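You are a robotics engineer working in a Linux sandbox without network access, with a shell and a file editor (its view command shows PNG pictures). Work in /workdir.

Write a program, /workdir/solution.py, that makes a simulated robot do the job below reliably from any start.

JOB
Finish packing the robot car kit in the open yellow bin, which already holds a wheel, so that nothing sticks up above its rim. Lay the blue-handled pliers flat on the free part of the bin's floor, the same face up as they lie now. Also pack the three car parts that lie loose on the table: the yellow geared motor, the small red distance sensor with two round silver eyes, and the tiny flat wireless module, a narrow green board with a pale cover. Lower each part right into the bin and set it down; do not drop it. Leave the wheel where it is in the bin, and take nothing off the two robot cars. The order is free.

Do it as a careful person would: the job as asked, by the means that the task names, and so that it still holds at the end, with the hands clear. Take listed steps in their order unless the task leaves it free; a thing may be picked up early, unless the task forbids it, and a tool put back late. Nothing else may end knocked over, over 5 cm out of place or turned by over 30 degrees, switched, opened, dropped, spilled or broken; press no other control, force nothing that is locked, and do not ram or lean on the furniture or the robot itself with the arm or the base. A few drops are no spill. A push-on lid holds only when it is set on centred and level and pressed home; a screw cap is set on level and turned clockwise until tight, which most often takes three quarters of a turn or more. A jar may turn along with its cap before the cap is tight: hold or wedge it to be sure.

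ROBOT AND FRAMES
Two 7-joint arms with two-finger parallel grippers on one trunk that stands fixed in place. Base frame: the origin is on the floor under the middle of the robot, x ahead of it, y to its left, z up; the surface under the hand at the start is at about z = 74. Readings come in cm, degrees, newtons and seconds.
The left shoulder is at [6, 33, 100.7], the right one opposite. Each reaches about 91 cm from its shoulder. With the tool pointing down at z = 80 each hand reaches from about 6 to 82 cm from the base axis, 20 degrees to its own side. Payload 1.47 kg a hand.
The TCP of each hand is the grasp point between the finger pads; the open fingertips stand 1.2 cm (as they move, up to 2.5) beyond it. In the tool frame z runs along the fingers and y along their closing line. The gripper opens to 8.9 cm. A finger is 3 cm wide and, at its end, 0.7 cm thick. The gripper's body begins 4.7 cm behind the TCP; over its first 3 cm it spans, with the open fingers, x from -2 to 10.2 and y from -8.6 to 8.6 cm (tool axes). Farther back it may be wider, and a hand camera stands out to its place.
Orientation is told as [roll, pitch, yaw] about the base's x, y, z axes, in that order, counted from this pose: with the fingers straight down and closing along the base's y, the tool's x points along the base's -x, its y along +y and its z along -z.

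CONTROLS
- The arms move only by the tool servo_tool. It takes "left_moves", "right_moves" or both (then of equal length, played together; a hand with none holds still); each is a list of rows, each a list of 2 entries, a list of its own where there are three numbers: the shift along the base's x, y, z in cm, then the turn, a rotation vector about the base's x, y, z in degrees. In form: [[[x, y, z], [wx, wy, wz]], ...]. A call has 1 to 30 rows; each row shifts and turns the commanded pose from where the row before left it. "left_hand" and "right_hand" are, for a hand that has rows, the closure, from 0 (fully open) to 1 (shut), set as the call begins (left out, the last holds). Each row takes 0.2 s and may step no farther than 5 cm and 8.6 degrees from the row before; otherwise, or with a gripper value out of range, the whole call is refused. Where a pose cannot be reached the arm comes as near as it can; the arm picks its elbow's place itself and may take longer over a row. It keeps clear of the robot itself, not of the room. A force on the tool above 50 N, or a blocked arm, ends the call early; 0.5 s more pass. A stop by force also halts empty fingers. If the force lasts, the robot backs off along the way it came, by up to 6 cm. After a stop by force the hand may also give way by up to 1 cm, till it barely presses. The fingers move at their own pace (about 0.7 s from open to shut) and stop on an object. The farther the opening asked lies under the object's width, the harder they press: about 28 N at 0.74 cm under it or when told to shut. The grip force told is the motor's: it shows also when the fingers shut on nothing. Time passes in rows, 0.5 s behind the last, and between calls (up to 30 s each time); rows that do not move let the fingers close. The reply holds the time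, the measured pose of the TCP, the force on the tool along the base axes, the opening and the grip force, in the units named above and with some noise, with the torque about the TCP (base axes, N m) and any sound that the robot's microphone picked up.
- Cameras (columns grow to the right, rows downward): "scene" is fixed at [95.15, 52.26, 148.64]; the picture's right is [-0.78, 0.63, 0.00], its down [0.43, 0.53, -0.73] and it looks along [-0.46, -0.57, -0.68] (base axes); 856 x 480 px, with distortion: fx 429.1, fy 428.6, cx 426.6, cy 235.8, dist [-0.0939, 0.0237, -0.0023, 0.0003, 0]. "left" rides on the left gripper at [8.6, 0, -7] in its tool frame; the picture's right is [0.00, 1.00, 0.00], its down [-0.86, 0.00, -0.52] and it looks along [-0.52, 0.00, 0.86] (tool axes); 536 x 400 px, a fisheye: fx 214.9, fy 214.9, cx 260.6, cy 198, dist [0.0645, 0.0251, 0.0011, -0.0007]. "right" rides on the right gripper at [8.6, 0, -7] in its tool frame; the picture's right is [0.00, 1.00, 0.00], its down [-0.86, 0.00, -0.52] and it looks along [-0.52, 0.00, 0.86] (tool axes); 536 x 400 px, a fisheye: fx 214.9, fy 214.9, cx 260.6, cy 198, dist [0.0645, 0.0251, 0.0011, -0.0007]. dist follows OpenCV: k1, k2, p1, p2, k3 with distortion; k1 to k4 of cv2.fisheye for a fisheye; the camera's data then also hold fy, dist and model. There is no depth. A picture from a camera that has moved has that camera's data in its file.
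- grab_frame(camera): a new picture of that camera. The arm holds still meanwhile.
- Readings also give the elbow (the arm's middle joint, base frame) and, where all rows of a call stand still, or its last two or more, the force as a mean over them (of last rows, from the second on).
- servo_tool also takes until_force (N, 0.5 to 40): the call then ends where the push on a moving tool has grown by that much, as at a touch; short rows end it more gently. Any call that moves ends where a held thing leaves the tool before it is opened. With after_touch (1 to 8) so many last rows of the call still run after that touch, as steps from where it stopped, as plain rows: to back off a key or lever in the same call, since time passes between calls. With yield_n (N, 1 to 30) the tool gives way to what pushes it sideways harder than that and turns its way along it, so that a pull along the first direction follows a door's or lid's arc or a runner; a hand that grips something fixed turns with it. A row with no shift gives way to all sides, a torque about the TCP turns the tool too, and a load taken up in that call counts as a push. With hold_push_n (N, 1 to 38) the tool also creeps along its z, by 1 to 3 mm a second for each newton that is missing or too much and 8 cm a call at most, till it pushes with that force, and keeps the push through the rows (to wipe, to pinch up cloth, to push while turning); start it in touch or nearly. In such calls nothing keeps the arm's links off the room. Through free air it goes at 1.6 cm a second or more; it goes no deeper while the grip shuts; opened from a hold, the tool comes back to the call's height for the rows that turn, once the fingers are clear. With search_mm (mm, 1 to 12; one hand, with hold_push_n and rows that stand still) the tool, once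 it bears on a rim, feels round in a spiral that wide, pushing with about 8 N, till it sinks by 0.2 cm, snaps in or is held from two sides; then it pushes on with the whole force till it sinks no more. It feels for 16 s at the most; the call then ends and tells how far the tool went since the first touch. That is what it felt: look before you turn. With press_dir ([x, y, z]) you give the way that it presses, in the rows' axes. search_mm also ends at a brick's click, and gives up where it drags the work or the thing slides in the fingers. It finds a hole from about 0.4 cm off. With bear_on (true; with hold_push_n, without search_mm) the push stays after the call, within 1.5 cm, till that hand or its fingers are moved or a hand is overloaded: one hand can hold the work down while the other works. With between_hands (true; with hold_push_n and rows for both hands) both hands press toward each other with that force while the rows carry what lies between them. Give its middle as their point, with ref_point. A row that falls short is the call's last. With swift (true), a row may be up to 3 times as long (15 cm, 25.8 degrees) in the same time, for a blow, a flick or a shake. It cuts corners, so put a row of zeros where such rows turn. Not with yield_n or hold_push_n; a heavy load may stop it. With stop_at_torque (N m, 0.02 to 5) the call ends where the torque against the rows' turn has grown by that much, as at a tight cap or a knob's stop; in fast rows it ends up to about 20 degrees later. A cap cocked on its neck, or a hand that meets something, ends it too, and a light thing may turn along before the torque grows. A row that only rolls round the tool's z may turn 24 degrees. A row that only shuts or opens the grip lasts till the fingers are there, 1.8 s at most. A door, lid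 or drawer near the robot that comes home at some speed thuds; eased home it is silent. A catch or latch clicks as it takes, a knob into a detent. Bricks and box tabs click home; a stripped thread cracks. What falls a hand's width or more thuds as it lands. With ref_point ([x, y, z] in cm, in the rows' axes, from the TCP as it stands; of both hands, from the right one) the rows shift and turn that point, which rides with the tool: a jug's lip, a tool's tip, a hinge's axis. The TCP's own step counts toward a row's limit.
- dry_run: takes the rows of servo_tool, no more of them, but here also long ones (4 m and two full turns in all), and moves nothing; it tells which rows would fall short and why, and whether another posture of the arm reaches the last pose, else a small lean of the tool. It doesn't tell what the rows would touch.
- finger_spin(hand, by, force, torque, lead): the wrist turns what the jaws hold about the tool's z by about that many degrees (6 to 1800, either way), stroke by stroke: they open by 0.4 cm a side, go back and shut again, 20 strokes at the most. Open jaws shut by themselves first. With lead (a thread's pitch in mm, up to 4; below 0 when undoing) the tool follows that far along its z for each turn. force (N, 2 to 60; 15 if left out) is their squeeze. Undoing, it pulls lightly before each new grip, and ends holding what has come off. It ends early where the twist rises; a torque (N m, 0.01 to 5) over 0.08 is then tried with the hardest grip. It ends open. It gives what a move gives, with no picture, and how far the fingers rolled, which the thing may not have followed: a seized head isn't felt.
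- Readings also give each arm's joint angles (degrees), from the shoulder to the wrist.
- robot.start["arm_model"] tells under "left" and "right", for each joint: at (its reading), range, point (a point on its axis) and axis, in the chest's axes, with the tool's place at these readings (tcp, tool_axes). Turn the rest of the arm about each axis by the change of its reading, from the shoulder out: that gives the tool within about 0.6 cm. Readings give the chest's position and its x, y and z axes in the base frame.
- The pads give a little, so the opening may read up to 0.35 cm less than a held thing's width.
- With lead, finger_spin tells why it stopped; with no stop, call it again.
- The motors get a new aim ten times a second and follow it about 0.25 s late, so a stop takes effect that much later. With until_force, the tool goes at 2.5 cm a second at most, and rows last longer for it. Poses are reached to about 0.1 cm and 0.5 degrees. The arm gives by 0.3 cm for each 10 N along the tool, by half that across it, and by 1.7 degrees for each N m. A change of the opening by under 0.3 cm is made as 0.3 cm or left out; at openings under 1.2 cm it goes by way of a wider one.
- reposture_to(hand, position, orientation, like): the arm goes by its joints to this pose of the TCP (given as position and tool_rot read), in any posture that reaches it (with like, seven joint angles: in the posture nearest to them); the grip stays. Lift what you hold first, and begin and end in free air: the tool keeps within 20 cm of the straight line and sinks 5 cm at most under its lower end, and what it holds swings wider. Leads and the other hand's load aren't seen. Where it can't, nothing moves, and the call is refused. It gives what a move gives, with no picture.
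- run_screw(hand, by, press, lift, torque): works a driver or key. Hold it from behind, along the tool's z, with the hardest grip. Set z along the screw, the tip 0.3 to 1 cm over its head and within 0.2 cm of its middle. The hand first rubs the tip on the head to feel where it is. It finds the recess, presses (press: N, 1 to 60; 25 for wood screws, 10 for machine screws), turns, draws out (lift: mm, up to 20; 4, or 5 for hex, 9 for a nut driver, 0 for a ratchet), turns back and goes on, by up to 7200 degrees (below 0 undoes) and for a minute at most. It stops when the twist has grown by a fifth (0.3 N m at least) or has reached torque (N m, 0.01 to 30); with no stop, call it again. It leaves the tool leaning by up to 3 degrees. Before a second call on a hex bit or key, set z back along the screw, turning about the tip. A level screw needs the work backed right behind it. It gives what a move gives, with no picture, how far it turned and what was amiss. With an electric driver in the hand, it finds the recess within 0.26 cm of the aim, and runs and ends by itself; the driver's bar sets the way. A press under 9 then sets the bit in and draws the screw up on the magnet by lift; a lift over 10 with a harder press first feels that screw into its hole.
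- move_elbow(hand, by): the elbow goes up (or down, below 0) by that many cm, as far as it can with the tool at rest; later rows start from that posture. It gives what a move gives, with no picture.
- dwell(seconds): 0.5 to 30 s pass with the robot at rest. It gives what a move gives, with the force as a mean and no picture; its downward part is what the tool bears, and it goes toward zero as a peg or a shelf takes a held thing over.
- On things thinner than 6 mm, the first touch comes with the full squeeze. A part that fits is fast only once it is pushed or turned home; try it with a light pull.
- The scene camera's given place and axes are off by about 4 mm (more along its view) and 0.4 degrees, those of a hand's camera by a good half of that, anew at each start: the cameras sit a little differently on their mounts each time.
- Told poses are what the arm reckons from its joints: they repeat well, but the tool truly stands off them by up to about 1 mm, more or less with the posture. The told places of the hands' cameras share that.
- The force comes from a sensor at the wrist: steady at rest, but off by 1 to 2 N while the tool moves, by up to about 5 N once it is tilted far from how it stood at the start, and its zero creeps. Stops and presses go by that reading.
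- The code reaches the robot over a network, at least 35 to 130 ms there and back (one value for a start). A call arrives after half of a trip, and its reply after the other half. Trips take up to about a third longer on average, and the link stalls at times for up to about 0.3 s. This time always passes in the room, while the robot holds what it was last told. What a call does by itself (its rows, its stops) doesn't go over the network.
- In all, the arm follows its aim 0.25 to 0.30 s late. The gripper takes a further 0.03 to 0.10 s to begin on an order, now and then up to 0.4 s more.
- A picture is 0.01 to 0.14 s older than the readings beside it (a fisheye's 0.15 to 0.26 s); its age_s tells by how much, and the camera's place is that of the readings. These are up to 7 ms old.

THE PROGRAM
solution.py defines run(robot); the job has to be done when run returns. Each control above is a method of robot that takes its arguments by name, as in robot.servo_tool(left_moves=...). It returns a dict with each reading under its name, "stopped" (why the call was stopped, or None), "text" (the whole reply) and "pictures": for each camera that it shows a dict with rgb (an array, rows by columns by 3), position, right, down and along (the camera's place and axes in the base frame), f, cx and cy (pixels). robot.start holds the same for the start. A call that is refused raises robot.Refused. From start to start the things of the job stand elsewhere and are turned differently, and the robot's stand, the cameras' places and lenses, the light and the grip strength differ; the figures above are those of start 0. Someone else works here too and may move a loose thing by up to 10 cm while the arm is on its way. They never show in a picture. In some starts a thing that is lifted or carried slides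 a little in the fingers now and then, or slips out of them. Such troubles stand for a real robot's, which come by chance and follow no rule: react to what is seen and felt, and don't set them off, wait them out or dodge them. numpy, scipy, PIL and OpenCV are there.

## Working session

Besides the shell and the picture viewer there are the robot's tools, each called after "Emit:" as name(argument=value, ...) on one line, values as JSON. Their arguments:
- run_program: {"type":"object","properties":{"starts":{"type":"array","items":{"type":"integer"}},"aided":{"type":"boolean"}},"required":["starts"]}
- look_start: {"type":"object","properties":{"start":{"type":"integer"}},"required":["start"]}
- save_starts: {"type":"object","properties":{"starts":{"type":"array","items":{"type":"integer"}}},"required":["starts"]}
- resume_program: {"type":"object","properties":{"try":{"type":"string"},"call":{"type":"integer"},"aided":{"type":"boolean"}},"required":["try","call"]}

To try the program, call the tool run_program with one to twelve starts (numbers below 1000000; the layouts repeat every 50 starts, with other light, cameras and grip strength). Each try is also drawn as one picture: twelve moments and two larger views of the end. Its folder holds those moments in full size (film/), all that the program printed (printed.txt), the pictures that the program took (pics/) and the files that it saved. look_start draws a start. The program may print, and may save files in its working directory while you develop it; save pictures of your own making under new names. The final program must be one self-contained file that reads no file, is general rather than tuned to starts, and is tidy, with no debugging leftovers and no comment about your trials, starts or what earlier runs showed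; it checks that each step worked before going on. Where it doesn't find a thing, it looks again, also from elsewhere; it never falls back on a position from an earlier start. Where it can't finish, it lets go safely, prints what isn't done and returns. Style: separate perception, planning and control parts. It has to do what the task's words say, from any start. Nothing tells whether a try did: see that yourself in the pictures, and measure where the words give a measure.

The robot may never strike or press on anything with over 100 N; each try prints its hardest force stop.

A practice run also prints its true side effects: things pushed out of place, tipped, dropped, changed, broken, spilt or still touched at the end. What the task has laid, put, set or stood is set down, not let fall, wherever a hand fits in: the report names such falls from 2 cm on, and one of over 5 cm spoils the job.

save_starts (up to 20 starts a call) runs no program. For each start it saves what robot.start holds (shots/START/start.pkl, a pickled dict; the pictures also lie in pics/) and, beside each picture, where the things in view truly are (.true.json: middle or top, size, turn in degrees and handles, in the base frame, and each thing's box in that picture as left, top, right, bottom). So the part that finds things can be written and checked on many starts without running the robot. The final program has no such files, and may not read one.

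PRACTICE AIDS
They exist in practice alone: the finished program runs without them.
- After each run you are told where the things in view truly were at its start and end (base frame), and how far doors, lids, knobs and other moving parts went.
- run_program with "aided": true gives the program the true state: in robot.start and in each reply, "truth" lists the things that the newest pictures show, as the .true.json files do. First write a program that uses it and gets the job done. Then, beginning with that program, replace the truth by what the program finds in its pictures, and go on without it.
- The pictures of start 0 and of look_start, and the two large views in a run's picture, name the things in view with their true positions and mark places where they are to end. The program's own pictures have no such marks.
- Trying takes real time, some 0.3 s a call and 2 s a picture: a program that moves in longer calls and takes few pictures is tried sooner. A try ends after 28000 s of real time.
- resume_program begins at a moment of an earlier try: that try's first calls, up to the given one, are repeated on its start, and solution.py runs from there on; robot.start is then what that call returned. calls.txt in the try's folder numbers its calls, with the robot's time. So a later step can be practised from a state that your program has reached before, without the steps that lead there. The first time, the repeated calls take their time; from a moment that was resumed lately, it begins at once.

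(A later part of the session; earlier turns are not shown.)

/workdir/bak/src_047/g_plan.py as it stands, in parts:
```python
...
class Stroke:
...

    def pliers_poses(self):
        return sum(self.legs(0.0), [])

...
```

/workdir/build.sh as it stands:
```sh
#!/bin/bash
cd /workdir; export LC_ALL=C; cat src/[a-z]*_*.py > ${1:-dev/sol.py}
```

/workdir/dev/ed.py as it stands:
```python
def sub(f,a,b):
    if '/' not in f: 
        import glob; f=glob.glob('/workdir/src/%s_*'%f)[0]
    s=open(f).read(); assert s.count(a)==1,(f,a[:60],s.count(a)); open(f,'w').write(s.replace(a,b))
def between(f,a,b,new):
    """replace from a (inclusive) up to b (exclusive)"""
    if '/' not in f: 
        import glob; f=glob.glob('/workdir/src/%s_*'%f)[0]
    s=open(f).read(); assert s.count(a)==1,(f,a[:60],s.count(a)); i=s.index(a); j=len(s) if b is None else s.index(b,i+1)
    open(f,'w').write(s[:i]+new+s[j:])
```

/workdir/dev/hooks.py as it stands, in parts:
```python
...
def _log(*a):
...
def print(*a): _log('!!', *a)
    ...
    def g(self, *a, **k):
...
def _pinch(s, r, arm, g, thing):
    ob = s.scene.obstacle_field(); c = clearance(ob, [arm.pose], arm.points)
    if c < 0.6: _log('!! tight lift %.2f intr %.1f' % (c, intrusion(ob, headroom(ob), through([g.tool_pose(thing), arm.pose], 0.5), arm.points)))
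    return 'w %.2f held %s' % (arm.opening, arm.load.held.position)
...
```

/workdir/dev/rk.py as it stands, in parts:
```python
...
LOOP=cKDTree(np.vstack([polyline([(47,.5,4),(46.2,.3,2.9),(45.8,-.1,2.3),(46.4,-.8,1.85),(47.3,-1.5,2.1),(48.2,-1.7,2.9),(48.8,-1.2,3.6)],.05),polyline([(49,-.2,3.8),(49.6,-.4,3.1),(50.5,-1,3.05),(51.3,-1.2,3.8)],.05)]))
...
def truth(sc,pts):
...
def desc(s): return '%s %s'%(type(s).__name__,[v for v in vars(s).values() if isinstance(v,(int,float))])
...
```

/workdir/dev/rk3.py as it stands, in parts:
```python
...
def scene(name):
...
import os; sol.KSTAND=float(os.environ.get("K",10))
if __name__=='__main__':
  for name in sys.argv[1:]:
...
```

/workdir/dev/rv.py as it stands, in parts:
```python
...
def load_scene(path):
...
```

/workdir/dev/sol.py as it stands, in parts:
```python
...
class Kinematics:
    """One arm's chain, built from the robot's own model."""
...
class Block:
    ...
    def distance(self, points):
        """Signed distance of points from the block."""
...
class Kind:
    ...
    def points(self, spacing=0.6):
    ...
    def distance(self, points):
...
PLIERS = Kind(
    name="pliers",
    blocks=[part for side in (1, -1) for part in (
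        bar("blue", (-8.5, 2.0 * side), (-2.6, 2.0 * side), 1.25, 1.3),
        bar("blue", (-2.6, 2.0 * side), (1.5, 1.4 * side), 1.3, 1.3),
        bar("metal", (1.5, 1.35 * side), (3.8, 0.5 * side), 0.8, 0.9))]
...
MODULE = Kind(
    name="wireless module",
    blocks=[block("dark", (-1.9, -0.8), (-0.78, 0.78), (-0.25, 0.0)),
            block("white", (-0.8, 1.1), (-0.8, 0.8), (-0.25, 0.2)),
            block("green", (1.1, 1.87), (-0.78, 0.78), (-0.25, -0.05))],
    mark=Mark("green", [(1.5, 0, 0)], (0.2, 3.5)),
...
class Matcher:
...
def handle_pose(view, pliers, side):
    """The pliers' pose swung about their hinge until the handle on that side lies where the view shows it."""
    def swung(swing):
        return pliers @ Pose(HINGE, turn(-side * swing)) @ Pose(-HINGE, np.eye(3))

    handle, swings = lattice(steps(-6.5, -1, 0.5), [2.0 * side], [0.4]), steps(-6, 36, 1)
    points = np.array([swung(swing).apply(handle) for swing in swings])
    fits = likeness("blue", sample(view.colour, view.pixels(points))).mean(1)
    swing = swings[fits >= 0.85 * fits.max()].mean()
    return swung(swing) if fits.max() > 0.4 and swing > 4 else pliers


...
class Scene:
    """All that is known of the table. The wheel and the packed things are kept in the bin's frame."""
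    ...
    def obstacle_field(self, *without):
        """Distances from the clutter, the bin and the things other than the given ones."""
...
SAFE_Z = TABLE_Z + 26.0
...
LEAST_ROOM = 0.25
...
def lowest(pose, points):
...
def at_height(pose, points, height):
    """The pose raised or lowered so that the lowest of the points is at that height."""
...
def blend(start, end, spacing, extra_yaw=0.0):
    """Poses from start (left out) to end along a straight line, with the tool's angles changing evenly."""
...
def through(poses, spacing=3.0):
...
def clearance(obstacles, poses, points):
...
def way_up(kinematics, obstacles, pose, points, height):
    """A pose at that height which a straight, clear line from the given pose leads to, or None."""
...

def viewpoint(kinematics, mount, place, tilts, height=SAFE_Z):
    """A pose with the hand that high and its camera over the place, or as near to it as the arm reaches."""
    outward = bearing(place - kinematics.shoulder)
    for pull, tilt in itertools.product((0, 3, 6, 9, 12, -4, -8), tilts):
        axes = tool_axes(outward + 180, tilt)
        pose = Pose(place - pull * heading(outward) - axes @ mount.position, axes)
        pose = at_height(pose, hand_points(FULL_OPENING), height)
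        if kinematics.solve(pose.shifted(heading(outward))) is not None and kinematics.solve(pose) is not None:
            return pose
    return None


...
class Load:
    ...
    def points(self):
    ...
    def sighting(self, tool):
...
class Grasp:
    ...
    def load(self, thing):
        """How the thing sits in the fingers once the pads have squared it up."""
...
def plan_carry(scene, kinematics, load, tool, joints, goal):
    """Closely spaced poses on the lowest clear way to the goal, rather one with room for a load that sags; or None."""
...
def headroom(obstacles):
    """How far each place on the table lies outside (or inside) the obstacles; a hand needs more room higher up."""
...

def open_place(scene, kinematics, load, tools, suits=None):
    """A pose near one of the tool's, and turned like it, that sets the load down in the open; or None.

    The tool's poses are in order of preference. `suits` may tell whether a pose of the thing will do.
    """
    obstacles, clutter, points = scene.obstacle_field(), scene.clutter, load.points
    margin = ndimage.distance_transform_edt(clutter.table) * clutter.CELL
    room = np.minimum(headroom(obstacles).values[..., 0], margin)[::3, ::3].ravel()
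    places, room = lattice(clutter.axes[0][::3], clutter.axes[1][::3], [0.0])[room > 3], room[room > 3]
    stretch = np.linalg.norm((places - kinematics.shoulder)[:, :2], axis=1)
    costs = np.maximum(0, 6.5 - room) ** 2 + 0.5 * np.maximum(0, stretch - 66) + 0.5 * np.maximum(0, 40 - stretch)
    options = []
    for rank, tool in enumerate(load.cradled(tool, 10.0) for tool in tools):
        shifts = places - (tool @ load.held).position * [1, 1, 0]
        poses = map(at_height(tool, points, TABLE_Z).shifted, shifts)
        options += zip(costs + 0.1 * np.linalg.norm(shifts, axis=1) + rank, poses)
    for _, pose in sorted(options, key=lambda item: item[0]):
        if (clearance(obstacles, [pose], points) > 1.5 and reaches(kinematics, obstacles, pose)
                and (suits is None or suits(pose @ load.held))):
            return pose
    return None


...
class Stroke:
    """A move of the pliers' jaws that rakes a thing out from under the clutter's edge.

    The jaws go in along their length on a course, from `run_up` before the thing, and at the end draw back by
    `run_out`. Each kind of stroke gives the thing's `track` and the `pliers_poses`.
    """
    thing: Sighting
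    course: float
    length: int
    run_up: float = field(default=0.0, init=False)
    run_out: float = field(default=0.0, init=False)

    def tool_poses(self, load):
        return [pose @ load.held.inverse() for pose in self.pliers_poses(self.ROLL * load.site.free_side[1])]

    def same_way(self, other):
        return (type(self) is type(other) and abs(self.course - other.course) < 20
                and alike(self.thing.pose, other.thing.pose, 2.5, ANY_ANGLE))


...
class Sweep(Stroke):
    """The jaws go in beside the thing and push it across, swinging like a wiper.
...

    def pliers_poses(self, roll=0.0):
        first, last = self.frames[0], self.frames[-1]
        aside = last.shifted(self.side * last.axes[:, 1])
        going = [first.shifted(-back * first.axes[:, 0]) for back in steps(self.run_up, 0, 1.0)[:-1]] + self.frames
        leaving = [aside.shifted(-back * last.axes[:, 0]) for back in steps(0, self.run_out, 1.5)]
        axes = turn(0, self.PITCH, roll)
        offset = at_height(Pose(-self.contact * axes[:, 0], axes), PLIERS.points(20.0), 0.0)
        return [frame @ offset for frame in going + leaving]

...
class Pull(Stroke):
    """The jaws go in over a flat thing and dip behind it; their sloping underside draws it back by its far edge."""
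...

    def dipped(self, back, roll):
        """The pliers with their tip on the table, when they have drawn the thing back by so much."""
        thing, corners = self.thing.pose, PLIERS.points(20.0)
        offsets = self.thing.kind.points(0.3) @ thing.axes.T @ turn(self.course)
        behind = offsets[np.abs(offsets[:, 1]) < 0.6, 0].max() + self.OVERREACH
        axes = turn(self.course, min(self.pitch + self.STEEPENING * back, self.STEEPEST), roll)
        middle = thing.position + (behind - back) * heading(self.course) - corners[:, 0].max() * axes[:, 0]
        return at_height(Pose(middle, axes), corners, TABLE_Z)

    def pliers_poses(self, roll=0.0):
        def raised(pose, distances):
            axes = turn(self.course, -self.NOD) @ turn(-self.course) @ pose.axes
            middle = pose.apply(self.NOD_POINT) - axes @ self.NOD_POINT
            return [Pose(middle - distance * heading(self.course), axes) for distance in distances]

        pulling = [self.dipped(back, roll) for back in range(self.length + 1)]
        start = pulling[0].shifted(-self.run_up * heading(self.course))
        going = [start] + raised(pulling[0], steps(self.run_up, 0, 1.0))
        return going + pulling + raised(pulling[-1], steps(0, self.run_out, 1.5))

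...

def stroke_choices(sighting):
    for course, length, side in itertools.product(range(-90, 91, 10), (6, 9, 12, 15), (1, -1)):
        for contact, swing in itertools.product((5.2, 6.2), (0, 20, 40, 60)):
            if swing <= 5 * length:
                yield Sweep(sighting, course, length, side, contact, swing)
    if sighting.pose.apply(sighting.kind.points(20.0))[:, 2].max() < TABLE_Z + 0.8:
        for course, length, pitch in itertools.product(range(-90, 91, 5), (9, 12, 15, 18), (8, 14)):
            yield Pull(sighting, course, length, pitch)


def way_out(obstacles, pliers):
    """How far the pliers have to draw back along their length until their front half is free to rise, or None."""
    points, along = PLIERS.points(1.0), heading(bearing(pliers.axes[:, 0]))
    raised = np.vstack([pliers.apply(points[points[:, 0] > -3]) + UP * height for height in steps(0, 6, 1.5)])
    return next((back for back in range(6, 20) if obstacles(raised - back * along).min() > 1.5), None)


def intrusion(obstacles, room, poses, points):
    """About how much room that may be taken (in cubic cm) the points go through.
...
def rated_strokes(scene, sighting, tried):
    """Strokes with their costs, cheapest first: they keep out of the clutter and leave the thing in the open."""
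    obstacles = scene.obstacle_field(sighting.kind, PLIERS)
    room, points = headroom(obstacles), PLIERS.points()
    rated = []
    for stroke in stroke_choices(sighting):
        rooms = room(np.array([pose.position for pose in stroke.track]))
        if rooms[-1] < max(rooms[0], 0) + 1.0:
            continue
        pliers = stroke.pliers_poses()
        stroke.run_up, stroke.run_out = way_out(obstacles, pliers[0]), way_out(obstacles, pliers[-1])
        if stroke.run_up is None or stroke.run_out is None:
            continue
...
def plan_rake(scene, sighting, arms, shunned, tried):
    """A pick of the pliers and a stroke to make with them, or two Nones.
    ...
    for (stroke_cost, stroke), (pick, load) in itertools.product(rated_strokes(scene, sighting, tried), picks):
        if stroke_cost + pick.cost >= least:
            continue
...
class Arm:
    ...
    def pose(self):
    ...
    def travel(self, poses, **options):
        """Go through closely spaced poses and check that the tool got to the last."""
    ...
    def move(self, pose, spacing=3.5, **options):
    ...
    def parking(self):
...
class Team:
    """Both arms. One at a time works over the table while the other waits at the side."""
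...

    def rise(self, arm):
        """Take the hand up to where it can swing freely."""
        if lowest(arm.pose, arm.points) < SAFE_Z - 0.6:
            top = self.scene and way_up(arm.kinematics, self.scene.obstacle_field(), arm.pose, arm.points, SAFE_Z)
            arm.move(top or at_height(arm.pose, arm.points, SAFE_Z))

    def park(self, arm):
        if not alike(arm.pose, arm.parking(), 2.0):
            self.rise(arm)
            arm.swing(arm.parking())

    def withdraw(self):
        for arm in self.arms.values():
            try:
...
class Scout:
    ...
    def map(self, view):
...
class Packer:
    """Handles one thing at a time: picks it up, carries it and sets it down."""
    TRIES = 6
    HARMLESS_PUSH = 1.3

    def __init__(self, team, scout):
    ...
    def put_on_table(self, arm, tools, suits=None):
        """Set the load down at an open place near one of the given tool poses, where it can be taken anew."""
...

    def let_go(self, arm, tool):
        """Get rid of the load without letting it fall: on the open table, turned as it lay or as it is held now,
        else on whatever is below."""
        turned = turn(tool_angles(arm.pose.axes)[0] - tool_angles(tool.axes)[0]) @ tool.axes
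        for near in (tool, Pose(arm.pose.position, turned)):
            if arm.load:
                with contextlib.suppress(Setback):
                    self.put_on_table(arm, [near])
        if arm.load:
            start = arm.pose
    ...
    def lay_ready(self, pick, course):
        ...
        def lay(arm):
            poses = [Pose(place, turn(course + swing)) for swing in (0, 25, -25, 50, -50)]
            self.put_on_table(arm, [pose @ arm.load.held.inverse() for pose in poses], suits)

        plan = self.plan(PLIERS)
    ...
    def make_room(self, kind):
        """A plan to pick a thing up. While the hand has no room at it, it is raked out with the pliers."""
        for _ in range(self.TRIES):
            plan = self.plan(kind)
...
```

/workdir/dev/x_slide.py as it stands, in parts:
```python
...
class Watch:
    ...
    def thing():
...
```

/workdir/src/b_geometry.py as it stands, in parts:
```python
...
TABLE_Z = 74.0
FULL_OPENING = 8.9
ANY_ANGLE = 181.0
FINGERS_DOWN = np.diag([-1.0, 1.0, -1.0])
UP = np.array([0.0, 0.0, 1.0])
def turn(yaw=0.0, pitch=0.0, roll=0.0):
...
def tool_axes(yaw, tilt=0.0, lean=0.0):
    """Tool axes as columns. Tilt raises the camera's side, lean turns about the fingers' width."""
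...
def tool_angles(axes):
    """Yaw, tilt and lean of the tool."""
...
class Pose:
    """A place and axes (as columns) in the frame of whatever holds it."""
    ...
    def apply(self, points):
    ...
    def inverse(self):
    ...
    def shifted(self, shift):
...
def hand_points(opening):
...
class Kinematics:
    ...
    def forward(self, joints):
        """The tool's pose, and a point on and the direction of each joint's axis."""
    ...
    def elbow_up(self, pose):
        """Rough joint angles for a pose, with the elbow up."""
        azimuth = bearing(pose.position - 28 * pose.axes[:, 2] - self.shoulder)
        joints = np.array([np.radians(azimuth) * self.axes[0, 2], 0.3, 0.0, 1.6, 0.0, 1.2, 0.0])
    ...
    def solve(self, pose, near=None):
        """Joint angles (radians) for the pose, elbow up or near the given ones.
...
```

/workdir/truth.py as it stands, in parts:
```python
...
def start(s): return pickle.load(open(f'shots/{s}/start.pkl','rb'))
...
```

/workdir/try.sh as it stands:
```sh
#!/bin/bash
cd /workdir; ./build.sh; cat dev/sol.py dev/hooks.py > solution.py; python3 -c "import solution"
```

```bash
cd /workdir/dev; cat > lg.py <<'E'
from rv import *
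for name,pl,v in (('073_start437/scene360.gz','073_start437/rake279.gz','073_start437/v068.pkl'),('073_start197/scene529.gz','073_start197/rake409.gz','073_start197/v091.pkl')):
    sc,K,tools,joints,loads=load_scene(name); h,load=list(loads.items())[0]
    now=Pose(*pickle.load(open('../runs/'+v,'rb'))['tool']); k=K[h]; q0=k.solve(now)
    before=load_scene(pl)[0].loose[PLIERS].pose
    tool=before@load.held.inverse(); ob=sc.obstacle_field()
    print('now',now.position,tool_angles(now.axes),[ (lambda w: w and w.position-now.position)(way_up(k,ob,now,load.points,z)) for z in (80,86,92,100)])
    for swings in ((0,),(0,30,-30,60,-60)):
        t=time.time()
        p=open_place(sc,k,load,[Pose(tool.position,turn(s)@tool.axes) for s in swings])
        if p is None: print(name,swings,None); continue
        q=k.solve(p); g=p.shifted(UP*4)
        c=plan_carry(sc,k,load,now,q0,g)
        print(name,h,swings,'from',before.position,(p@load.held).position,tool_angles(p.axes),'wrist',k.forward(q)[1][4],'carry',c and len(c),'%.1fs'%(time.time()-t))
        print('    ',[ (lambda w: w and w.position-g.position)(way_up(k,ob,g,load.points,z)) for z in (80,86,92,100)], '%.2f'%clearance(ob,[g],load.points))
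E
python3 lg.py
```

```text
now [59.12 11.18 79.61] [-177.6   45.8   17.7] [array([0.  , 0.  , 4.44]), array([ 0.  ,  0.  , 10.44]), array([ 0.  ,  0.  , 16.44]), array([ 0.  ,  0.  , 24.44])]
073_start437/scene360.gz right (0,) from [61.38 23.38 74.8 ] [61.25 21.75 75.3 ] [-152.21   53.64   16.68] wrist [37.85 13.76 94.14] carry 21 1.0s
     [array([0., 0., 2.]), array([0., 0., 8.]), array([ 0.,  0., 14.]), array([ 0.,  0., 22.])] 3.58
073_start437/scene360.gz right (0, 30, -30, 60, -60) from [61.38 23.38 74.8 ] [35.75 23.25 75.3 ] [-122.21   53.64   16.68] wrist [18.96  7.86 96.38] carry 30 1.2s
     [array([-1.15, -0.88,  2.  ]), array([ 0.69, -2.4 ,  8.  ]), array([ 0.69, -2.4 , 14.  ]), array([ 0.,  0., 22.])] 3.53
now [61.35 25.61 80.51] [177.1  43.5  17.6] [array([0.  , 0.  , 3.76]), array([0.  , 0.  , 9.76]), array([ 0.  ,  0.  , 15.76]), array([ 0.  ,  0.  , 23.76])]
073_start197/scene529.gz left (0,) from [70.42 20.25 74.8 ] [ 35.75 -24.75  75.36] [176.42  54.8   16.57] wrist [ 18.55 -10.73  95.62] carry None 5.5s
     [array([0.61, 2.42, 2.  ]), array([1.22, 4.85, 8.  ]), array([ 1.22,  4.85, 14.  ]), array([ 0.61,  2.42, 22.  ])] 4.94
073_start197/scene529.gz left (0, 30, -30, 60, -60) from [70.42 20.25 74.8 ] [65.75 14.25 75.36] [146.42  54.8   16.57] wrist [50.84 29.76 95.68] carry 27 0.8s
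     [array([0., 0., 2.]), array([0., 0., 8.]), array([ 0.,  0., 14.]), array([ 0.,  0., 22.])] 1.20
```

```bash
cd /workdir/dev; python3 - <<'E'
from ed import *
sub('g','''        poses = map(at_height(tool, points, TABLE_Z).shifted, shifts)
        options += zip(costs + 0.1 * np.linalg.norm(shifts, axis=1) + rank, poses)
''','''        poses = map(at_height(tool, points, TABLE_Z).shifted, shifts)
        cramp = np.maximum(0, 30 - (tool.apply([0, 0, -WRIST_LENGTH]) + shifts)[:, 0])
        options += zip(costs + 0.1 * np.linalg.norm(shifts, axis=1) + 0.7 * cramp + rank, poses)
''')
sub('b','''FULL_OPENING = 8.9
''','''FULL_OPENING = 8.9
WRIST_LENGTH = 28.0
''')
sub('b','pose.position - 28 * pose.axes[:, 2] - self.shoulder','pose.apply([0, 0, -WRIST_LENGTH]) - self.shoulder')
between('h','    def let_go(self, arm, tool):','        if arm.load:\n            start = arm.pose','''    def let_go(self, arm, tool):
        """Get rid of the load without letting it fall: on the open table, turned about as it lay or as it is held now,
        else on whatever is below."""
        turned = turn(tool_angles(arm.pose.axes)[0] - tool_angles(tool.axes)[0]) @ tool.axes
        for near in (tool, Pose(arm.pose.position, turned)):
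            if arm.load:
                with contextlib.suppress(Setback):
                    self.put_on_table(arm, swung(near))
''')
sub('h','''            poses = [Pose(place, turn(course + swing)) for swing in (0, 25, -25, 50, -50)]
            self.put_on_table(arm, [pose @ arm.load.held.inverse() for pose in poses], suits)
''','''            self.put_on_table(arm, [pose @ arm.load.held.inverse() for pose in swung(Pose(place, turn(course)))], suits)
''')
sub('g','''def open_place(scene''','''def swung(pose):
    """A pose, and the same turned more and more to either side."""
    return [Pose(pose.position, turn(swing) @ pose.axes) for swing in (0, 25, -25, 50, -50)]


def open_place(scene''')
sub('d','''    def swung(swing):
        return''','''    def opened(swing):
        return''')
sub('d','swung(swing).apply(handle)','opened(swing).apply(handle)')
sub('d','return swung(swing) if','return opened(swing) if')
between('h','    def rise(self, arm):','    def park(self','''    def rise(self, arm):
        """Take the hand up to where it can swing freely. Where the arm gets no farther, the tool is set upright."""
        if lowest(arm.pose, arm.points) > SAFE_Z - 0.6:
            return
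        top = self.scene and way_up(arm.kinematics, self.scene.obstacle_field(), arm.pose, arm.points, SAFE_Z)
        try:
            arm.move(top or at_height(arm.pose, arm.points, SAFE_Z))
        except Setback:
            place = arm.pose.position + 0.4 * (arm.parking().position - arm.pose.position)
            upright = Pose(place, tool_axes(tool_angles(arm.pose.axes)[0]))
            arm.move(at_height(upright, arm.points, SAFE_Z), 1.0, until_force=8.0)

''')
E
cd ..; ./build.sh; awk 'length>120 {print FILENAME": "FNR}' src/*.py; cd dev; sed -i 's/(0,30,-30,60,-60)/(0,25,-25,50,-50)/' lg.py; python3 lg.py
```

```text
now [59.12 11.18 79.61] [-177.6   45.8   17.7] [array([0.  , 0.  , 4.44]), array([ 0.  ,  0.  , 10.44]), array([ 0.  ,  0.  , 16.44]), array([ 0.  ,  0.  , 24.44])]
073_start437/scene360.gz right (0,) from [61.38 23.38 74.8 ] [61.25 21.75 75.3 ] [-152.21   53.64   16.68] wrist [37.85 13.76 94.14] carry 21 0.9s
     [array([0., 0., 2.]), array([0., 0., 8.]), array([ 0.,  0., 14.]), array([ 0.,  0., 22.])] 3.58
073_start437/scene360.gz right (0, 25, -25, 50, -50) from [61.38 23.38 74.8 ] [59.75 14.25 75.3 ] [-177.21   53.64   16.68] wrist [35.3  16.98 94.3 ] carry 18 0.9s
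     [array([0., 0., 2.]), array([0., 0., 8.]), array([ 0.,  0., 14.]), array([ 0.,  0., 22.])] 2.89
now [61.35 25.61 80.51] [177.1  43.5  17.6] [array([0.  , 0.  , 3.76]), array([0.  , 0.  , 9.76]), array([ 0.  ,  0.  , 15.76]), array([ 0.  ,  0.  , 23.76])]
073_start197/scene529.gz left (0,) from [70.42 20.25 74.8 ] [ 41.75 -27.75  75.36] [176.42  54.8   16.57] wrist [ 24.55 -13.08  95.22] carry 34 1.0s
     [array([0., 0., 2.]), array([0.46, 2.46, 8.  ]), array([ 0.46,  2.46, 14.  ]), array([ 0.,  0., 22.])] 3.17
073_start197/scene529.gz left (0, 25, -25, 50, -50) from [70.42 20.25 74.8 ] [67.25 15.75 75.36] [151.42  54.8   16.57] wrist [51.13 29.93 95.73] carry 27 0.9s
     [array([0., 0., 2.]), array([0., 0., 8.]), array([ 0.,  0., 14.]), array([ 0.,  0., 22.])] 0.76
```

```bash
cd /workdir/dev; python3 - <<'E'
from ed import *
between('h','    def rise(self, arm):','    def park(self','''    def rise(self, arm):
        """Take the hand up to where it can swing freely; where the arm gets no farther, with the tool set upright."""
        if lowest(arm.pose, arm.points) > SAFE_Z - 0.6:
            return
        obstacles = self.scene and self.scene.obstacle_field()
        top = obstacles and way_up(arm.kinematics, obstacles, arm.pose, arm.points, SAFE_Z)
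        try:
            arm.move(top or at_height(arm.pose, arm.points, SAFE_Z))
        except Setback:
            escape = obstacles and upright_escape(obstacles, arm.pose, arm.points, arm.parking().position)
            if not escape:
                raise
            arm.travel(escape)

''')
sub('g','''def viewpoint(kinematics''','''def upright_escape(obstacles, pose, points, home):
    """Poses on a clear way up that sets the tool upright and takes it part of the way home, or None."""
    for share in (0.4, 0.2, 0.0):
        upright = Pose(pose.position + share * (home - pose.position), tool_axes(tool_angles(pose.axes)[0]))
        poses = blend(pose, at_height(upright, points, SAFE_Z), 1.5)
        if clearance(obstacles, poses, points) > LEAST_ROOM:
            return poses
    return None


def viewpoint(kinematics''')
E
cd ..; ./build.sh; awk 'length>120 {print FILENAME": "FNR}' src/*.py; cd dev; cat x_pull3.py | head -60; ls x_*
```

```text
def run(robot):
    team = Team(robot); scout = Scout(team); scout.survey(); P = Packer(team, scout); sc = scout.scene
    P.pack(SENSOR)
    def lay(a):
        ob = sc.obstacle_field()
        pose = max((flat_pose(77, 16, y, 74.25) @ a.load.held.inverse() for y in (90, -90)), key=lambda p: reaches(a.kinematics, ob, p.shifted([3, 0, 6])) + 0.01 * clearance(ob, [p], a.points))
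        P.carry(a, pose.shifted(UP * 4)); P.lower(a, pose, 1.2); s = a.release(2.0); sc.guess(MODULE, s.pose); a.move(a.pose.shifted(UP * 8))
    def gently(arm, poses, place):
        arm.travel(through([arm.pose] + poses, 0.35), until_force=6.0)
    P.go_gently = gently
    V = [(8, 0, 1.9, 25), (8, 2, 1.9, 25), (8, 0, 1.0, 25), (8, 2, 1.0, 25), (8, 2, 2.5, 25), (8, 4, 1.9, 25), (11, 0, 1.9, 25), (11, 2, 1.4, 25), (8, 0, 1.9, 0), (8, 2, 1.9, 0)]
    if robot.start['t'] is not None and int(abs(robot.start['pictures']['scene']['position'][0]) * 100) % 2: V = V[::-1]
    m = None
    for pitch, steep, over, course in V:
      try:
        if m is None or m.position[0] < 70.5:
            for _ in range(3):
                if P.handle(P.plan(MODULE), lay): break
            scout.locate(MODULE)
        scout.locate(PLIERS)
        picks = [p for p in rake_picks(sc, P.chains, []) if p.entry and p.hand == 'left' and p.grasp.tilt == -20 and p.grasp.site.point[0] > -4]
        pick = [p for p in picks if p.grasp.load(sc.loose[PLIERS].pose).held.axes[0, 0] < 0 or True]
        t = _true(MODULE); m = MODULE.resting(*t.position[:2], bearing(t.axes[:, 0]), 0)
        s = Pull(Sighting(MODULE, m, 1), course, 4, pitch); s.OVERREACH, s.STEEPENING, s.run_up, s.run_out = over, steep, 6, 1.5
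        ob = sc.obstacle_field(MODULE, PLIERS); pl = sc.loose[PLIERS].pose
        pick = [p for p in pick if all(reaches(P.chains['left'], ob, q) for q in s.tool_poses(p.grasp.load(pl))[::4]) and P.chains['left'].tracks(P.chains['left'].solve(s.tool_poses(p.grasp.load(pl))[0]), s.tool_poses(p.grasp.load(pl)))][0]
        out = []
        def use(arm):
            P.rake(arm, s); arm.move(arm.pose.shifted(UP * 8)); arm.picture(); out.append(_T['pliers']['tilt'])
        P.handle(pick, use)
        scout.locate(MODULE); t = _true(MODULE); d = t.position - m.position
        _log('!! PULL', pitch, steep, over, course, 'side', pick.grasp.site.point[1], 'rel %.0f' % (wrap(2 * (course - bearing(m.axes[:, 0]))) / 2), 'moved %.1f across %.1f turn %.0f' % (-d @ heading(course), d @ heading(course + 90), wrap(bearing(t.axes[:, 0]) - bearing(m.axes[:, 0]))), out)
        m = t
      except Exception as e: _log('!! ERR', repr(e))
    team.withdraw()
x_fan.py
x_low.py
x_pull.py
x_pull2.py
x_pull3.py
x_rake.py
x_sag.py
x_slide.py
x_stop.py
```

```bash
cd /workdir/dev; cat > x_esc.py <<'E'

def run(robot):
    import gzip, pickle
    d = pickle.load(gzip.open('/workdir/runs/073_start437/scene378.gz'))
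    for k in ('arm_model',): robot.start.setdefault(k, d['start'][k])
    p0 = pickle.load(open('/workdir/runs/073_start437/v000.pkl', 'rb'))
    robot.start['pictures'] = dict(robot.start.get('pictures') or {}, left=p0, right=p0)
    team = Team(robot)
    for h in team.arms: team.arms[h].kinematics = Kinematics(d['start'], h)
    sc = Scene(Pose(*d['bin']), d['wheel']); c = sc.clutter
    c.solid = np.unpackbits(d['solid'])[:c.solid.size].reshape(c.solid.shape).astype(bool); c.table = d['table']
    team.scene = sc
    global way_up
    way_up = lambda *a: None
    team.withdraw()
    _log('!! end', team.arms['right'].pose.position)
E
cd ..; cat dev/sol.py dev/hooks.py dev/x_esc.py > solution.py; echo
```

```text
(no output)
```

Emit:
resume_program(try="073_start437", call=377)

```text
start 437: the program ran to its end; ended at 731 s after 4 calls; force stops 0; side effects: none; picture: runs/074_start437/film.png
truly, at the start (base frame, cm): pliers middle [55.9, 9.6, 74.8], turned -85.0 degrees; parts bin top [31.0, -5.0, 74.4], turned 0.0 degrees; wireless module middle [84.8, 4.0, 74.3], turned 28.0 degrees; parts bin middle [31.0, -5.0, 80.2], turned 0.0 degrees; geared motor middle [45.8, -22.5, 75.1], turned -58.0 degrees; distance sensor middle [64.9, -23.4, 74.9], turned 157.0 degrees; empty tape core middle [48.5, -30.5, 74.9], turned -90.0 degrees; tester plunger middle [52.5, -37.3, 75.9], slid to -0.0 (shut 0.0, open 0.8); insulating tape middle [54.0, -24.0, 74.9], turned -90.0 degrees; battery tester middle [52.5, -41.5, 75.3], turned -90.0 degrees; spare wheel middle [34.4, 0.5, 75.6], turned -90.0 degrees; marker pen middle [48.0, 11.0, 74.9], turned -70.0 degrees; jumper wire middle [77.1, -27.5, 86.1]
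truly, at the end (base frame, cm): pliers middle [34.7, 13.5, 74.8], turned 18.0 degrees; parts bin top [31.0, -5.0, 74.4], turned 0.0 degrees; wireless module middle [84.0, 3.9, 74.3], turned 28.0 degrees; parts bin middle [31.0, -5.0, 80.2], turned 0.0 degrees; geared motor middle [45.8, -22.5, 75.1], turned -58.0 degrees; distance sensor middle [64.9, -23.4, 74.9], turned 157.0 degrees; kitchen scale tare button middle [27.4, 53.5, 75.9], slid to -0.0 (shut 0.0, open 0.2); kitchen scale middle [36.0, 59.0, 74.9], turned -90.0 degrees; rechargeable battery middle [50.5, -54.6, 75.1], turned 0.0 degrees; tester plunger middle [52.5, -37.3, 75.9], slid to -0.0 (shut 0.0, open 0.8); cross screwdriver middle [47.5, 28.0, 75.5], turned -78.0 degrees; alkaline battery middle [53.0, 45.5, 75.1], turned -12.0 degrees; battery tester middle [52.5, -41.5, 75.3], turned -90.0 degrees; grey recycling tray middle [52.5, 44.0, 75.1], turned -90.0 degrees; empty tape core middle [48.5, -30.5, 74.9], turned -90.0 degrees; rechargeable battery middle [51.1, -57.3, 75.1], turned 0.0 degrees
truly, parts that move: tester plunger slides from 0 (shut) to 8 (open) mm: -0 at the start, -0 to -0 on the way, -0 at the end; kitchen scale tare button slides from 0 (shut) to 2 (open) mm: -0 at the start, -0 to -0 on the way, -0 at the end; test wheel turns from 0 (shut) to 360 (open) degrees: -0 at the start, -0 to -0 on the way, -0 at the end; drive wheel turns from 0 (shut) to 360 (open) degrees: -0 at the start, -0 to -0 on the way, -0 at the end
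```

```bash
cd /workdir; cat runs/074_start437/log.txt runs/074_start437/printed.txt; ./try.sh; cd dev; cat > rk5.py <<'E'
from rk3 import *
def tops(pose,xy):
    """top height of the pliers over places"""
    z=np.arange(6,0,-0.05); P=np.concatenate([np.repeat(xy[:,None],len(z),1),np.broadcast_to(z[None,:,None]+TABLE_Z,(len(xy),len(z),1))],2)
    ins=PLIERS.distance(pose.inverse().apply(P))<0
    return np.where(ins.any(1),z[ins.argmax(1)],0)
W=LOOP.data[::4]; NOSE=np.array([[45.35,y,3.25] for y in np.arange(1,9.3,0.3)]+[[47.3,y,3.8] for y in np.arange(0,10.3,0.3)])
def press(sc,s,roll):
    out=[]
    for pts,r in ((W,0.12),(NOSE,0)):
        xy=pts[:,:2]+sc.bin_pose.position[:2]
        out.append([ (tops(s.dipped(b,roll),xy)-(pts[:,2]-r)).max() for b in range(0,8)])
    return np.max(out,0)
if __name__=='__main__':
  for name,i,course,side in (('073_start190',0,10,1),('073_start190',1,40,1),('073_start190',-1,35,1),('073_start437',-1,-10,1),('073_start197',-1,-10,1),('073_start401',0,5,-1),('073_start428',0,0,-1),('073_start428',-1,20,1)):
    f=sorted(glob.glob('/workdir/runs/%s/rake*.gz'%name))[i]; sc=load_scene(f[len('/workdir/runs/'):])[0]; m=sc.loose[MODULE]
    ob=sc.obstacle_field(MODULE,PLIERS); room=headroom(ob)
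    print(name,(m.pose.position-sc.bin_pose.position)[:2],course)
    for st in (0,1,2):
        s=Pull(m,course,12,8); s.STEEPENING=st; P=s.pliers_poses(); s.run_up,s.run_out=way_out(ob,P[0]),way_out(ob,P[-1])
        print('   ',st,s.run_up,'intr %.1f'%(0.1*intrusion(ob,room,s.pliers_poses(),PLIERS.points())),press(sc,s,12).round(1),press(sc,s,-12).round(1))
E
python3 rk5.py
```

```text
[723|2]   setback the tool did not get to its pose in 
[731|4] !! end [ 27.92 -44.98 109.98]
073_start190 [51.19  1.24] 10
    0 13 intr 9.1 [ 0.4  0.1 -0.1 -0.2 -0.3 -0.4 -0.9 -1. ] [ 0.9  0.6  0.4  0.2  0.1 -0.1 -0.7 -0.8]
    1 13 intr 9.1 [ 0.4  0.1  0.  -0.  -0.2 -0.4 -0.8 -1. ] [ 0.9  0.7  0.6  0.3  0.2  0.  -0.6 -0.9]
    2 13 intr 9.4 [ 0.4  0.2  0.2  0.2  0.1 -0.2 -0.7 -1. ] [ 0.9  0.7  0.7  0.6  0.5  0.2 -0.6 -0.8]
073_start190 [51.66  1.52] 40
    0 11 intr 6.8 [ 1.1  1.   0.6  0.2  0.1 -0.  -0.2 -0.6] [ 0.5  0.3 -0.  -0.2 -0.3 -0.4 -0.6 -0.8]
    1 11 intr 6.3 [ 1.1  1.1  0.7  0.5  0.3  0.1 -0.1 -0.6] [ 0.5  0.4  0.1 -0.  -0.1 -0.3 -0.5 -0.8]
    2 11 intr 6.5 [ 1.1  1.2  0.9  0.7  0.6  0.3  0.  -0.6] [ 0.5  0.5  0.3  0.2  0.2 -0.1 -0.4 -0.8]
073_start190 [51.24  1.04] 35
    0 11 intr 6.2 [ 1.   0.9  0.5  0.2  0.1 -0.  -0.5 -0.7] [ 0.4  0.2 -0.  -0.1 -0.3 -0.4 -0.7 -0.8]
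    1 11 intr 4.0 [ 1.   0.9  0.6  0.3  0.2  0.1 -0.5 -0.7] [ 0.4  0.4  0.1 -0.  -0.2 -0.3 -0.7 -0.9]
    2 11 intr 4.2 [ 1.   1.   0.8  0.6  0.5  0.2 -0.4 -0.7] [ 0.4  0.5  0.2  0.2  0.1 -0.2 -0.6 -0.9]
073_start437 [53.99  8.88] -10
    0 16 intr 19.5 [-0.6 -0.7 -0.8 -0.9 -1.  -1.2 -1.5 -1.7] [ 0.2  0.  -0.  -0.2 -0.4 -0.5 -1.  -1.7]
    1 16 intr 19.8 [-0.6 -0.5 -0.6 -0.5 -0.6 -0.7 -1.  -1.7] [ 0.2  0.3  0.2  0.2  0.  -0.  -0.5 -1.7]
    2 16 intr 23.1 [-0.6 -0.4 -0.3 -0.1 -0.  -0.3 -0.8 -1.7] [ 0.2  0.4  0.5  0.6  0.6  0.4 -0.2 -1.7]
073_start197 [51.57  8.34] -10
    0 12 intr 14.8 [-0.9 -1.1 -1.4 -1.4 -1.5 -1.6 -1.7 -1.7] [-0.3 -0.5 -0.9 -1.1 -1.2 -1.3 -1.5 -1.7]
    1 12 intr 12.1 [-0.9 -1.  -1.2 -1.3 -1.3 -1.4 -1.6 -1.7] [-0.3 -0.4 -0.7 -0.9 -1.  -1.2 -1.3 -1.7]
    2 12 intr 12.3 [-0.9 -0.9 -1.  -1.  -1.  -1.2 -1.5 -1.7] [-0.3 -0.3 -0.5 -0.6 -0.7 -0.9 -1.2 -1.7]
073_start401 [48.71 -0.24] 5
    0 11 intr 3.5 [-0.1  0.  -0.1 -0.2 -0.5 -0.6 -0.9 -1.7] [ 0.2  0.2  0.1 -0.1 -0.3 -0.5 -0.8 -1.7]
    1 11 intr 3.5 [-0.1  0.1 -0.  -0.2 -0.5 -0.7 -1.  -1.7] [ 0.2  0.2  0.1 -0.1 -0.4 -0.6 -0.9 -1.7]
    2 11 intr 3.5 [-0.1  0.1  0.  -0.1 -0.4 -0.7 -1.  -1.7] [ 0.2  0.3  0.2  0.1 -0.2 -0.5 -0.9 -1.7]
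073_start428 [50.08 -0.97] 0
    0 11 intr 3.5 [ 0.1  0.2  0.1 -0.1 -0.3 -0.5 -0.6 -1.7] [ 0.   0.  -0.  -0.1 -0.4 -0.5 -0.7 -1.7]
    1 11 intr 3.5 [ 0.1  0.2  0.1 -0.  -0.3 -0.5 -0.7 -1.7] [ 0.   0.1  0.1 -0.1 -0.4 -0.6 -0.8 -1.7]
    2 11 intr 3.5 [ 0.1  0.2  0.2  0.1 -0.  -0.4 -0.7 -1.7] [ 0.   0.1  0.1  0.  -0.2 -0.5 -0.8 -1.7]
073_start428 [50.16 -1.5 ] 20
    0 9 intr 2.5 [ 0.4  0.1 -0.  -0.2 -1.3 -1.5 -1.7 -1.7] [-0.2 -0.3 -0.4 -0.6 -1.3 -1.4 -1.7 -1.7]
    1 9 intr 2.5 [ 0.4  0.1  0.  -0.1 -1.4 -1.6 -1.7 -1.7] [-0.2 -0.3 -0.4 -0.6 -1.4 -1.6 -1.7 -1.7]
    2 9 intr 2.5 [ 0.4  0.1  0.1 -0.  -1.3 -1.6 -1.7 -1.7] [-0.2 -0.2 -0.3 -0.4 -1.3 -1.5 -1.7 -1.7]
```

```bash
cd /workdir/dev; cat > rk6.py <<'E'
from rk5 import *
from scipy.stats import spearmanr
D={}
for name,i in (('073_start190',0),('073_start190',1),('073_start437',-1),('073_start197',-1),('073_start198',-1),('073_start401',0),('073_start428',0),('071_start140',0),('070_start87',-1),('070_start90',0),('070_start128',0)):
    f=sorted(glob.glob('/workdir/runs/%s/rake*.gz'%name))[i]; sc=load_scene(f[len('/workdir/runs/'):])[0]; m=sc.loose[MODULE]
    ob=sc.obstacle_field(MODULE,PLIERS); room=headroom(ob)
    print(name,(m.pose.position-sc.bin_pose.position)[:2])
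    R=[]
    for course in (range(-30,11,10) if m.pose.position[1]-sc.bin_pose.position[1]>5 else range(-20,51,10)):
        s=Pull(m,course,12,8); P=s.pliers_poses(); s.run_up,s.run_out=way_out(ob,P[0]),way_out(ob,P[-1])
        if s.run_up is None or s.run_out is None: continue
        r=[(0.1*intrusion(ob,room,s.pliers_poses(roll),PLIERS.points()),press(sc,s,roll).max()) for roll in (12,0,-12)]
        R.append('%d: '%course+' '.join('%.1f/%.1f'%x for x in r))
    print('    '+'\n    '.join(R))
E
python3 rk6.py
```

```text
073_start190 [51.19  1.24]
    -20: 29.0/-0.1 23.8/-0.6 26.3/-0.4
    -10: 20.5/-0.2 15.2/-0.3 18.8/0.1
    0: 16.9/0.2 12.8/0.4 14.8/0.9
    10: 13.8/0.4 9.4/0.4 12.0/0.9
    20: 12.7/0.4 8.9/0.3 11.9/0.7
    30: 13.2/0.9 9.0/0.4 12.1/0.4
    40: 13.3/1.2 9.1/0.6 11.9/0.5
    50: 13.2/1.1 8.3/0.5 11.6/0.3
073_start190 [51.66  1.52]
    -20: 39.1/0.1 33.8/-0.5 35.4/-0.3
    -10: 26.0/-0.1 21.4/-0.7 23.6/-0.3
    0: 18.3/0.1 12.0/0.3 14.6/0.9
    10: 13.7/0.5 9.0/0.5 11.0/1.0
    20: 12.0/0.4 7.9/0.4 10.9/0.8
    30: 10.8/0.9 7.2/0.5 10.4/0.5
    40: 11.1/1.2 6.5/0.6 9.8/0.5
    50: 12.8/1.1 7.9/0.5 11.0/0.3
073_start437 [53.99  8.88]
    -20: 17.1/-1.0 15.1/-0.9 22.4/-0.5
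    -10: 25.1/-0.0 23.1/0.1 31.8/0.6
    0: 35.8/0.0 29.8/0.1 40.2/0.7
    10: 51.2/0.6 46.2/0.3 53.9/0.9
073_start197 [51.57  8.34]
    -20: 15.4/-0.9 11.7/-0.7 18.9/-0.2
    -10: 15.4/-0.9 12.3/-0.8 19.6/-0.3
    0: 17.7/-0.5 12.1/-0.9 21.7/-0.2
    10: 21.7/-0.3 18.0/-0.7 24.3/-0.1
073_start198 [50.92  9.24]
    -20: 13.3/-1.1 9.0/-0.9 14.7/-0.3
    -10: 14.5/-0.8 11.2/-0.7 18.0/-0.2
    0: 17.1/-0.8 13.8/-0.7 20.7/-0.1
    10: 19.2/-0.4 16.3/-0.6 22.8/-0.1
073_start401 [48.71 -0.24]
    -20: 9.8/-0.2 5.3/-0.1 7.3/0.3
    -10: 7.5/-0.0 4.3/-0.0 6.2/0.4
    0: 6.4/0.1 3.7/-0.0 6.0/0.3
    10: 6.6/0.2 3.7/0.0 5.9/0.3
    20: 6.6/0.3 3.9/0.0 6.2/0.2
    30: 14.1/0.3 8.7/-0.0 8.5/0.1
    40: 11.0/0.4 11.4/-0.1 17.4/-0.1
    50: 5.2/0.2 2.9/-0.2 4.9/-0.2
073_start428 [50.08 -0.97]
    -20: 11.0/-0.0 6.7/0.0 8.4/0.4
    -10: 8.6/0.1 4.8/0.0 6.4/0.3
    0: 6.8/0.2 3.5/0.0 5.6/0.1
    10: 6.3/0.4 3.4/0.0 5.5/0.1
    20: 5.7/0.5 3.0/0.0 4.8/-0.0
    30: 13.6/0.3 8.0/-0.1 7.1/-0.2
    40: 6.5/0.0 4.6/-0.3 8.2/-0.3
    50: 5.4/-0.6 2.8/-1.0 4.4/-1.0
071_start140 [46.9  -1.11]
    -20: 1.7/-0.1 0.9/-0.4 1.5/-0.1
    -10: 1.6/-0.1 0.8/-0.4 1.3/-0.2
    0: 1.4/-0.1 0.6/-0.4 1.2/-0.2
    10: 1.3/-0.1 0.6/-0.4 1.0/-0.2
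    20: 1.3/-0.0 0.8/-0.4 0.9/-0.2
    50: 2.0/0.0 0.9/-0.3 1.7/-0.2
070_start87 [53.96  9.01]
    -20: 14.9/-1.1 13.1/-1.0 19.5/-0.5
    -10: 21.9/-0.1 20.4/0.1 28.7/0.7
    0: 31.1/0.0 30.3/0.1 40.4/0.7
    10: 57.1/0.5 54.3/0.3 62.1/0.8
070_start90 [51.26  1.16]
    -20: 22.7/-0.1 17.3/-0.6 20.3/-0.4
    -10: 18.6/-0.2 13.1/-0.2 16.2/0.2
    0: 15.2/0.2 11.0/0.4 13.5/0.9
    10: 13.5/0.4 8.8/0.4 11.9/0.9
    20: 12.2/0.4 8.6/0.3 11.8/0.7
    30: 12.6/0.9 8.4/0.5 11.1/0.5
    40: 13.3/1.2 8.9/0.6 11.7/0.5
    50: 12.4/1.1 8.3/0.5 10.2/0.3
070_start128 [50.34 -1.13]
    -20: 12.4/0.0 7.4/0.0 9.4/0.5
    -10: 9.1/0.1 4.8/0.1 6.6/0.3
    0: 6.4/0.3 3.6/0.1 5.1/0.2
    10: 6.2/0.5 3.0/0.1 5.0/0.1
    20: 5.7/0.4 2.9/-0.1 4.6/-0.1
    30: 11.1/0.3 5.8/-0.2 5.4/-0.3
    40: 5.5/-0.4 3.4/-0.7 5.6/-0.6
    50: 4.8/-1.1 2.7/-1.5 4.3/-1.3
```

```bash
cd /workdir/dev; python3 - <<'E'
from ed import *
sub('g','''    `run_out`. Each kind of stroke gives the thing's `track` and the `pliers_poses`.
    """
    thing: Sighting
    course: float
''','''    `run_out`. They are rolled so that the handle on their `free_side` rides higher than the held one.
    Each kind of stroke gives the thing's `track` and the `pliers_poses`.
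    """
    thing: Sighting
    free_side: int
    course: float
''')
sub('g','''for pose in self.pliers_poses(self.ROLL * load.site.free_side[1])]''','''for pose in self.pliers_poses()]''')
sub('g','''        return (type(self) is type(other) and abs(self.course - other.course) < 20
''','''        return (type(self) is type(other) and self.free_side == other.free_side and abs(self.course - other.course) < 20
''')
sub('g','''    def pliers_poses(self, roll=0.0):
        first, last''','''    def pliers_poses(self):
        first, last''')
sub('g','turn(0, self.PITCH, roll)','turn(0, self.PITCH, self.ROLL * self.free_side)')
sub('g','def dipped(self, back, roll):','def dipped(self, back):')
sub('g','self.STEEPEST), roll)','self.STEEPEST), self.ROLL * self.free_side)')
sub('g','''    def pliers_poses(self, roll=0.0):
        def raised''','''    def pliers_poses(self):
        def raised''')
sub('g','self.dipped(back, roll) for','self.dipped(back) for')
between('g','def stroke_choices(sighting):','def way_out(','''def stroke_choices(sighting, free_side):
    for course, length, side in itertools.product(range(-90, 91, 10), (6, 9, 12, 15), (1, -1)):
        for contact, swing in itertools.product((5.2, 6.2), (0, 20, 40, 60)):
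            if swing <= 5 * length:
                yield Sweep(sighting, free_side, course, length, side, contact, swing)
    if sighting.pose.apply(sighting.kind.points(20.0))[:, 2].max() < TABLE_Z + 0.8:
        for course, length, pitch in itertools.product(range(-90, 91, 5), (9, 12, 15, 18), (8, 14)):
            yield Pull(sighting, free_side, course, length, pitch)


''')
sub('g','    for stroke in stroke_choices(sighting):','    for stroke in itertools.chain(stroke_choices(sighting, 1), stroke_choices(sighting, -1)):')
sub('g','        if stroke_cost + pick.cost >= least:','        if stroke.free_side != load.site.free_side[1] or stroke_cost + pick.cost >= least:')
E
cd ..; ./try.sh; awk 'length>120 {print FILENAME": "FNR}' src/*.py; cd dev; cat > rk7.py <<'E'
from rk3 import *
from rk5 import tops,W,NOSE
def press(sc,s):
    P=s.pliers_poses(); out=[]
    for pts,r in ((W,0.12),(NOSE,0)):
        xy=pts[:,:2]+sc.bin_pose.position[:2]
        out.append(max((tops(p,xy)-(pts[:,2]-r)).max() for p in P))
    pts=np.vstack([q.apply(PLIERS.points(0.3)) for q in through(P[:1]+P,0.5)])
    return 'loop %.1f nose %.1f caster %.1f mod %.1f'%(*out,truth(sc,pts)['caster'],truth(sc,np.vstack([q.apply(s.thing.kind.points(0.3)) for q in s.track]))['caster'])
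for a in sys.argv[1:]:
    name,i=a.split(':'); f=sorted(glob.glob('/workdir/runs/%s/rake*.gz'%name),key=lambda f:int(f.split('rake')[-1][:-3]))[int(i)]; sc=load_scene(f[len('/workdir/runs/'):])[0]; m=sc.loose[MODULE]; t=time.time()
    pick,s=plan_rake(sc,m,K,[],[])
    if pick:
        ld=pick.grasp.load(sc.loose[PLIERS].pose); hp=np.vstack([q.apply(hand_points(1.4)) for q in s.tool_poses(ld)])
        print(a,(m.pose.position-sc.bin_pose.position)[:2],'=> %s u%.0f tilt %d entry %s %s: %s | hand %.1f  %.0fs'%(pick.hand,pick.grasp.site.point[0],pick.grasp.tilt,pick.entry is not None,desc(s),press(sc,s),min(truth(sc,hp).values()),time.time()-t),flush=True)
    else: print(a,'=> none')
E
(python3 rk7.py 073_start190:0 073_start190:1 073_start437:0 073_start437:1 073_start197:0 > o1.txt 2>&1 &  python3 rk7.py 073_start198:0 073_start401:0 073_start428:0 070_start87:0 070_start90:0 070_start128:0 > o2.txt 2>&1; wait); cat o1.txt o2.txt
```

```text
073_start190:0 [51.19  1.24] => left u-3 tilt 30 entry True Pull [1, 10, 18, 8, 13, 6]: loop 0.5 nose -0.3 caster 1.4 mod 1.2 | hand 1.4  22s
073_start190:1 [51.66  1.52] => left u-3 tilt 30 entry True Pull [1, 10, 18, 8, 13, 6]: loop 0.5 nose -0.2 caster 1.1 mod 1.1 | hand 1.1  27s
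073_start437:0 [53.99  8.88] => right u-5 tilt 55 entry False Pull [1, -25, 18, 8, 15, 6]: loop -1.7 nose -1.3 caster 1.7 mod 2.0 | hand 0.4  21s
073_start437:1 [53.99  8.88] => right u-5 tilt 55 entry True Pull [-1, -10, 18, 8, 16, 6]: loop -1.7 nose 0.6 caster 0.6 mod 1.8 | hand 1.7  24s
073_start197:0 [51.57  8.34] => left u-3 tilt 55 entry False Pull [-1, -10, 15, 8, 13, 6]: loop -1.7 nose -0.3 caster 0.3 mod 0.4 | hand 1.1  27s
073_start198:0 [50.92  9.24] => left u-3 tilt 55 entry False Pull [-1, -5, 15, 8, 13, 6]: loop -1.7 nose -0.2 caster 0.7 mod 1.8 | hand 1.3  41s
073_start401:0 [48.71 -0.24] => left u-3 tilt 20 entry True Pull [1, 5, 18, 8, 11, 6]: loop 0.4 nose -0.6 caster 2.9 mod 3.8 | hand 2.2  18s
073_start428:0 [50.08 -0.97] => left u-3 tilt 10 entry True Pull [1, 0, 18, 8, 11, 6]: loop 0.5 nose -0.6 caster 3.0 mod 3.4 | hand 1.0  19s
070_start87:0 [53.96  9.01] => right u-5 tilt 55 entry False Pull [-1, -10, 18, 8, 16, 6]: loop -1.7 nose 0.7 caster 0.8 mod 2.0 | hand 1.7  27s
070_start90:0 [51.26  1.16] => left u-3 tilt -20 entry True Pull [-1, 35, 12, 8, 11, 6]: loop 0.6 nose -1.6 caster 1.7 mod 1.3 | hand 1.3  22s
070_start128:0 [50.34 -1.13] => left u-3 tilt -20 entry False Pull [-1, 20, 15, 8, 9, 6]: loop 0.1 nose -3.2 caster 3.7 mod 3.5 | hand 2.5  22s
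```

```bash
cd /workdir/dev; python3 - <<'E'
from ed import *
sub('h','''    TRIES = 6
''','''    TRIES = 6
    RAKE_TRIES = 10
''')
sub('h','''raked out with the pliers."""
        for _ in range(self.TRIES):''','''raked out with the pliers."""
        for _ in range(self.RAKE_TRIES):''')
E
cd ..; ./try.sh; ls runs | sed 's/.*start//' | sort -n | uniq | tr '\n' ' '; ls shots | sort -n | tr '\n' ' '
```

```text
0 1 2 3 4 5 6 7 8 9 10 11 12 13 14 15 16 17 18 19 20 21 22 23 24 25 26 27 28 29 30 31 32 33 34 35 36 37 38 39 40 41 42 43 44 45 46 47 48 49 50 51 52 54 55 56 57 58 59 61 63 65 68 71 76 78 79 87 89 90 97 98 101 103 105 106 107 110 112 114 115 116 117 118 119 121 128 129 137 139 140 147 148 150 151 153 154 155 156 157 158 159 160 165 178 187 190 197 198 201 207 215 237 251 257 265 287 301 306 307 315 321 326 328 329 337 352 362 368 387 388 401 428 437 1216 4487 5508 8024 15036 27010 31418 46080 58017 66613 81205 90012 123453 271828 300014 362439 440009 500002 654322 700004 720019 777756 913011 999983 0 1 2 3 4 5 6 7 8 9 10 11 12 13 14 15 16 17 18 19 
```

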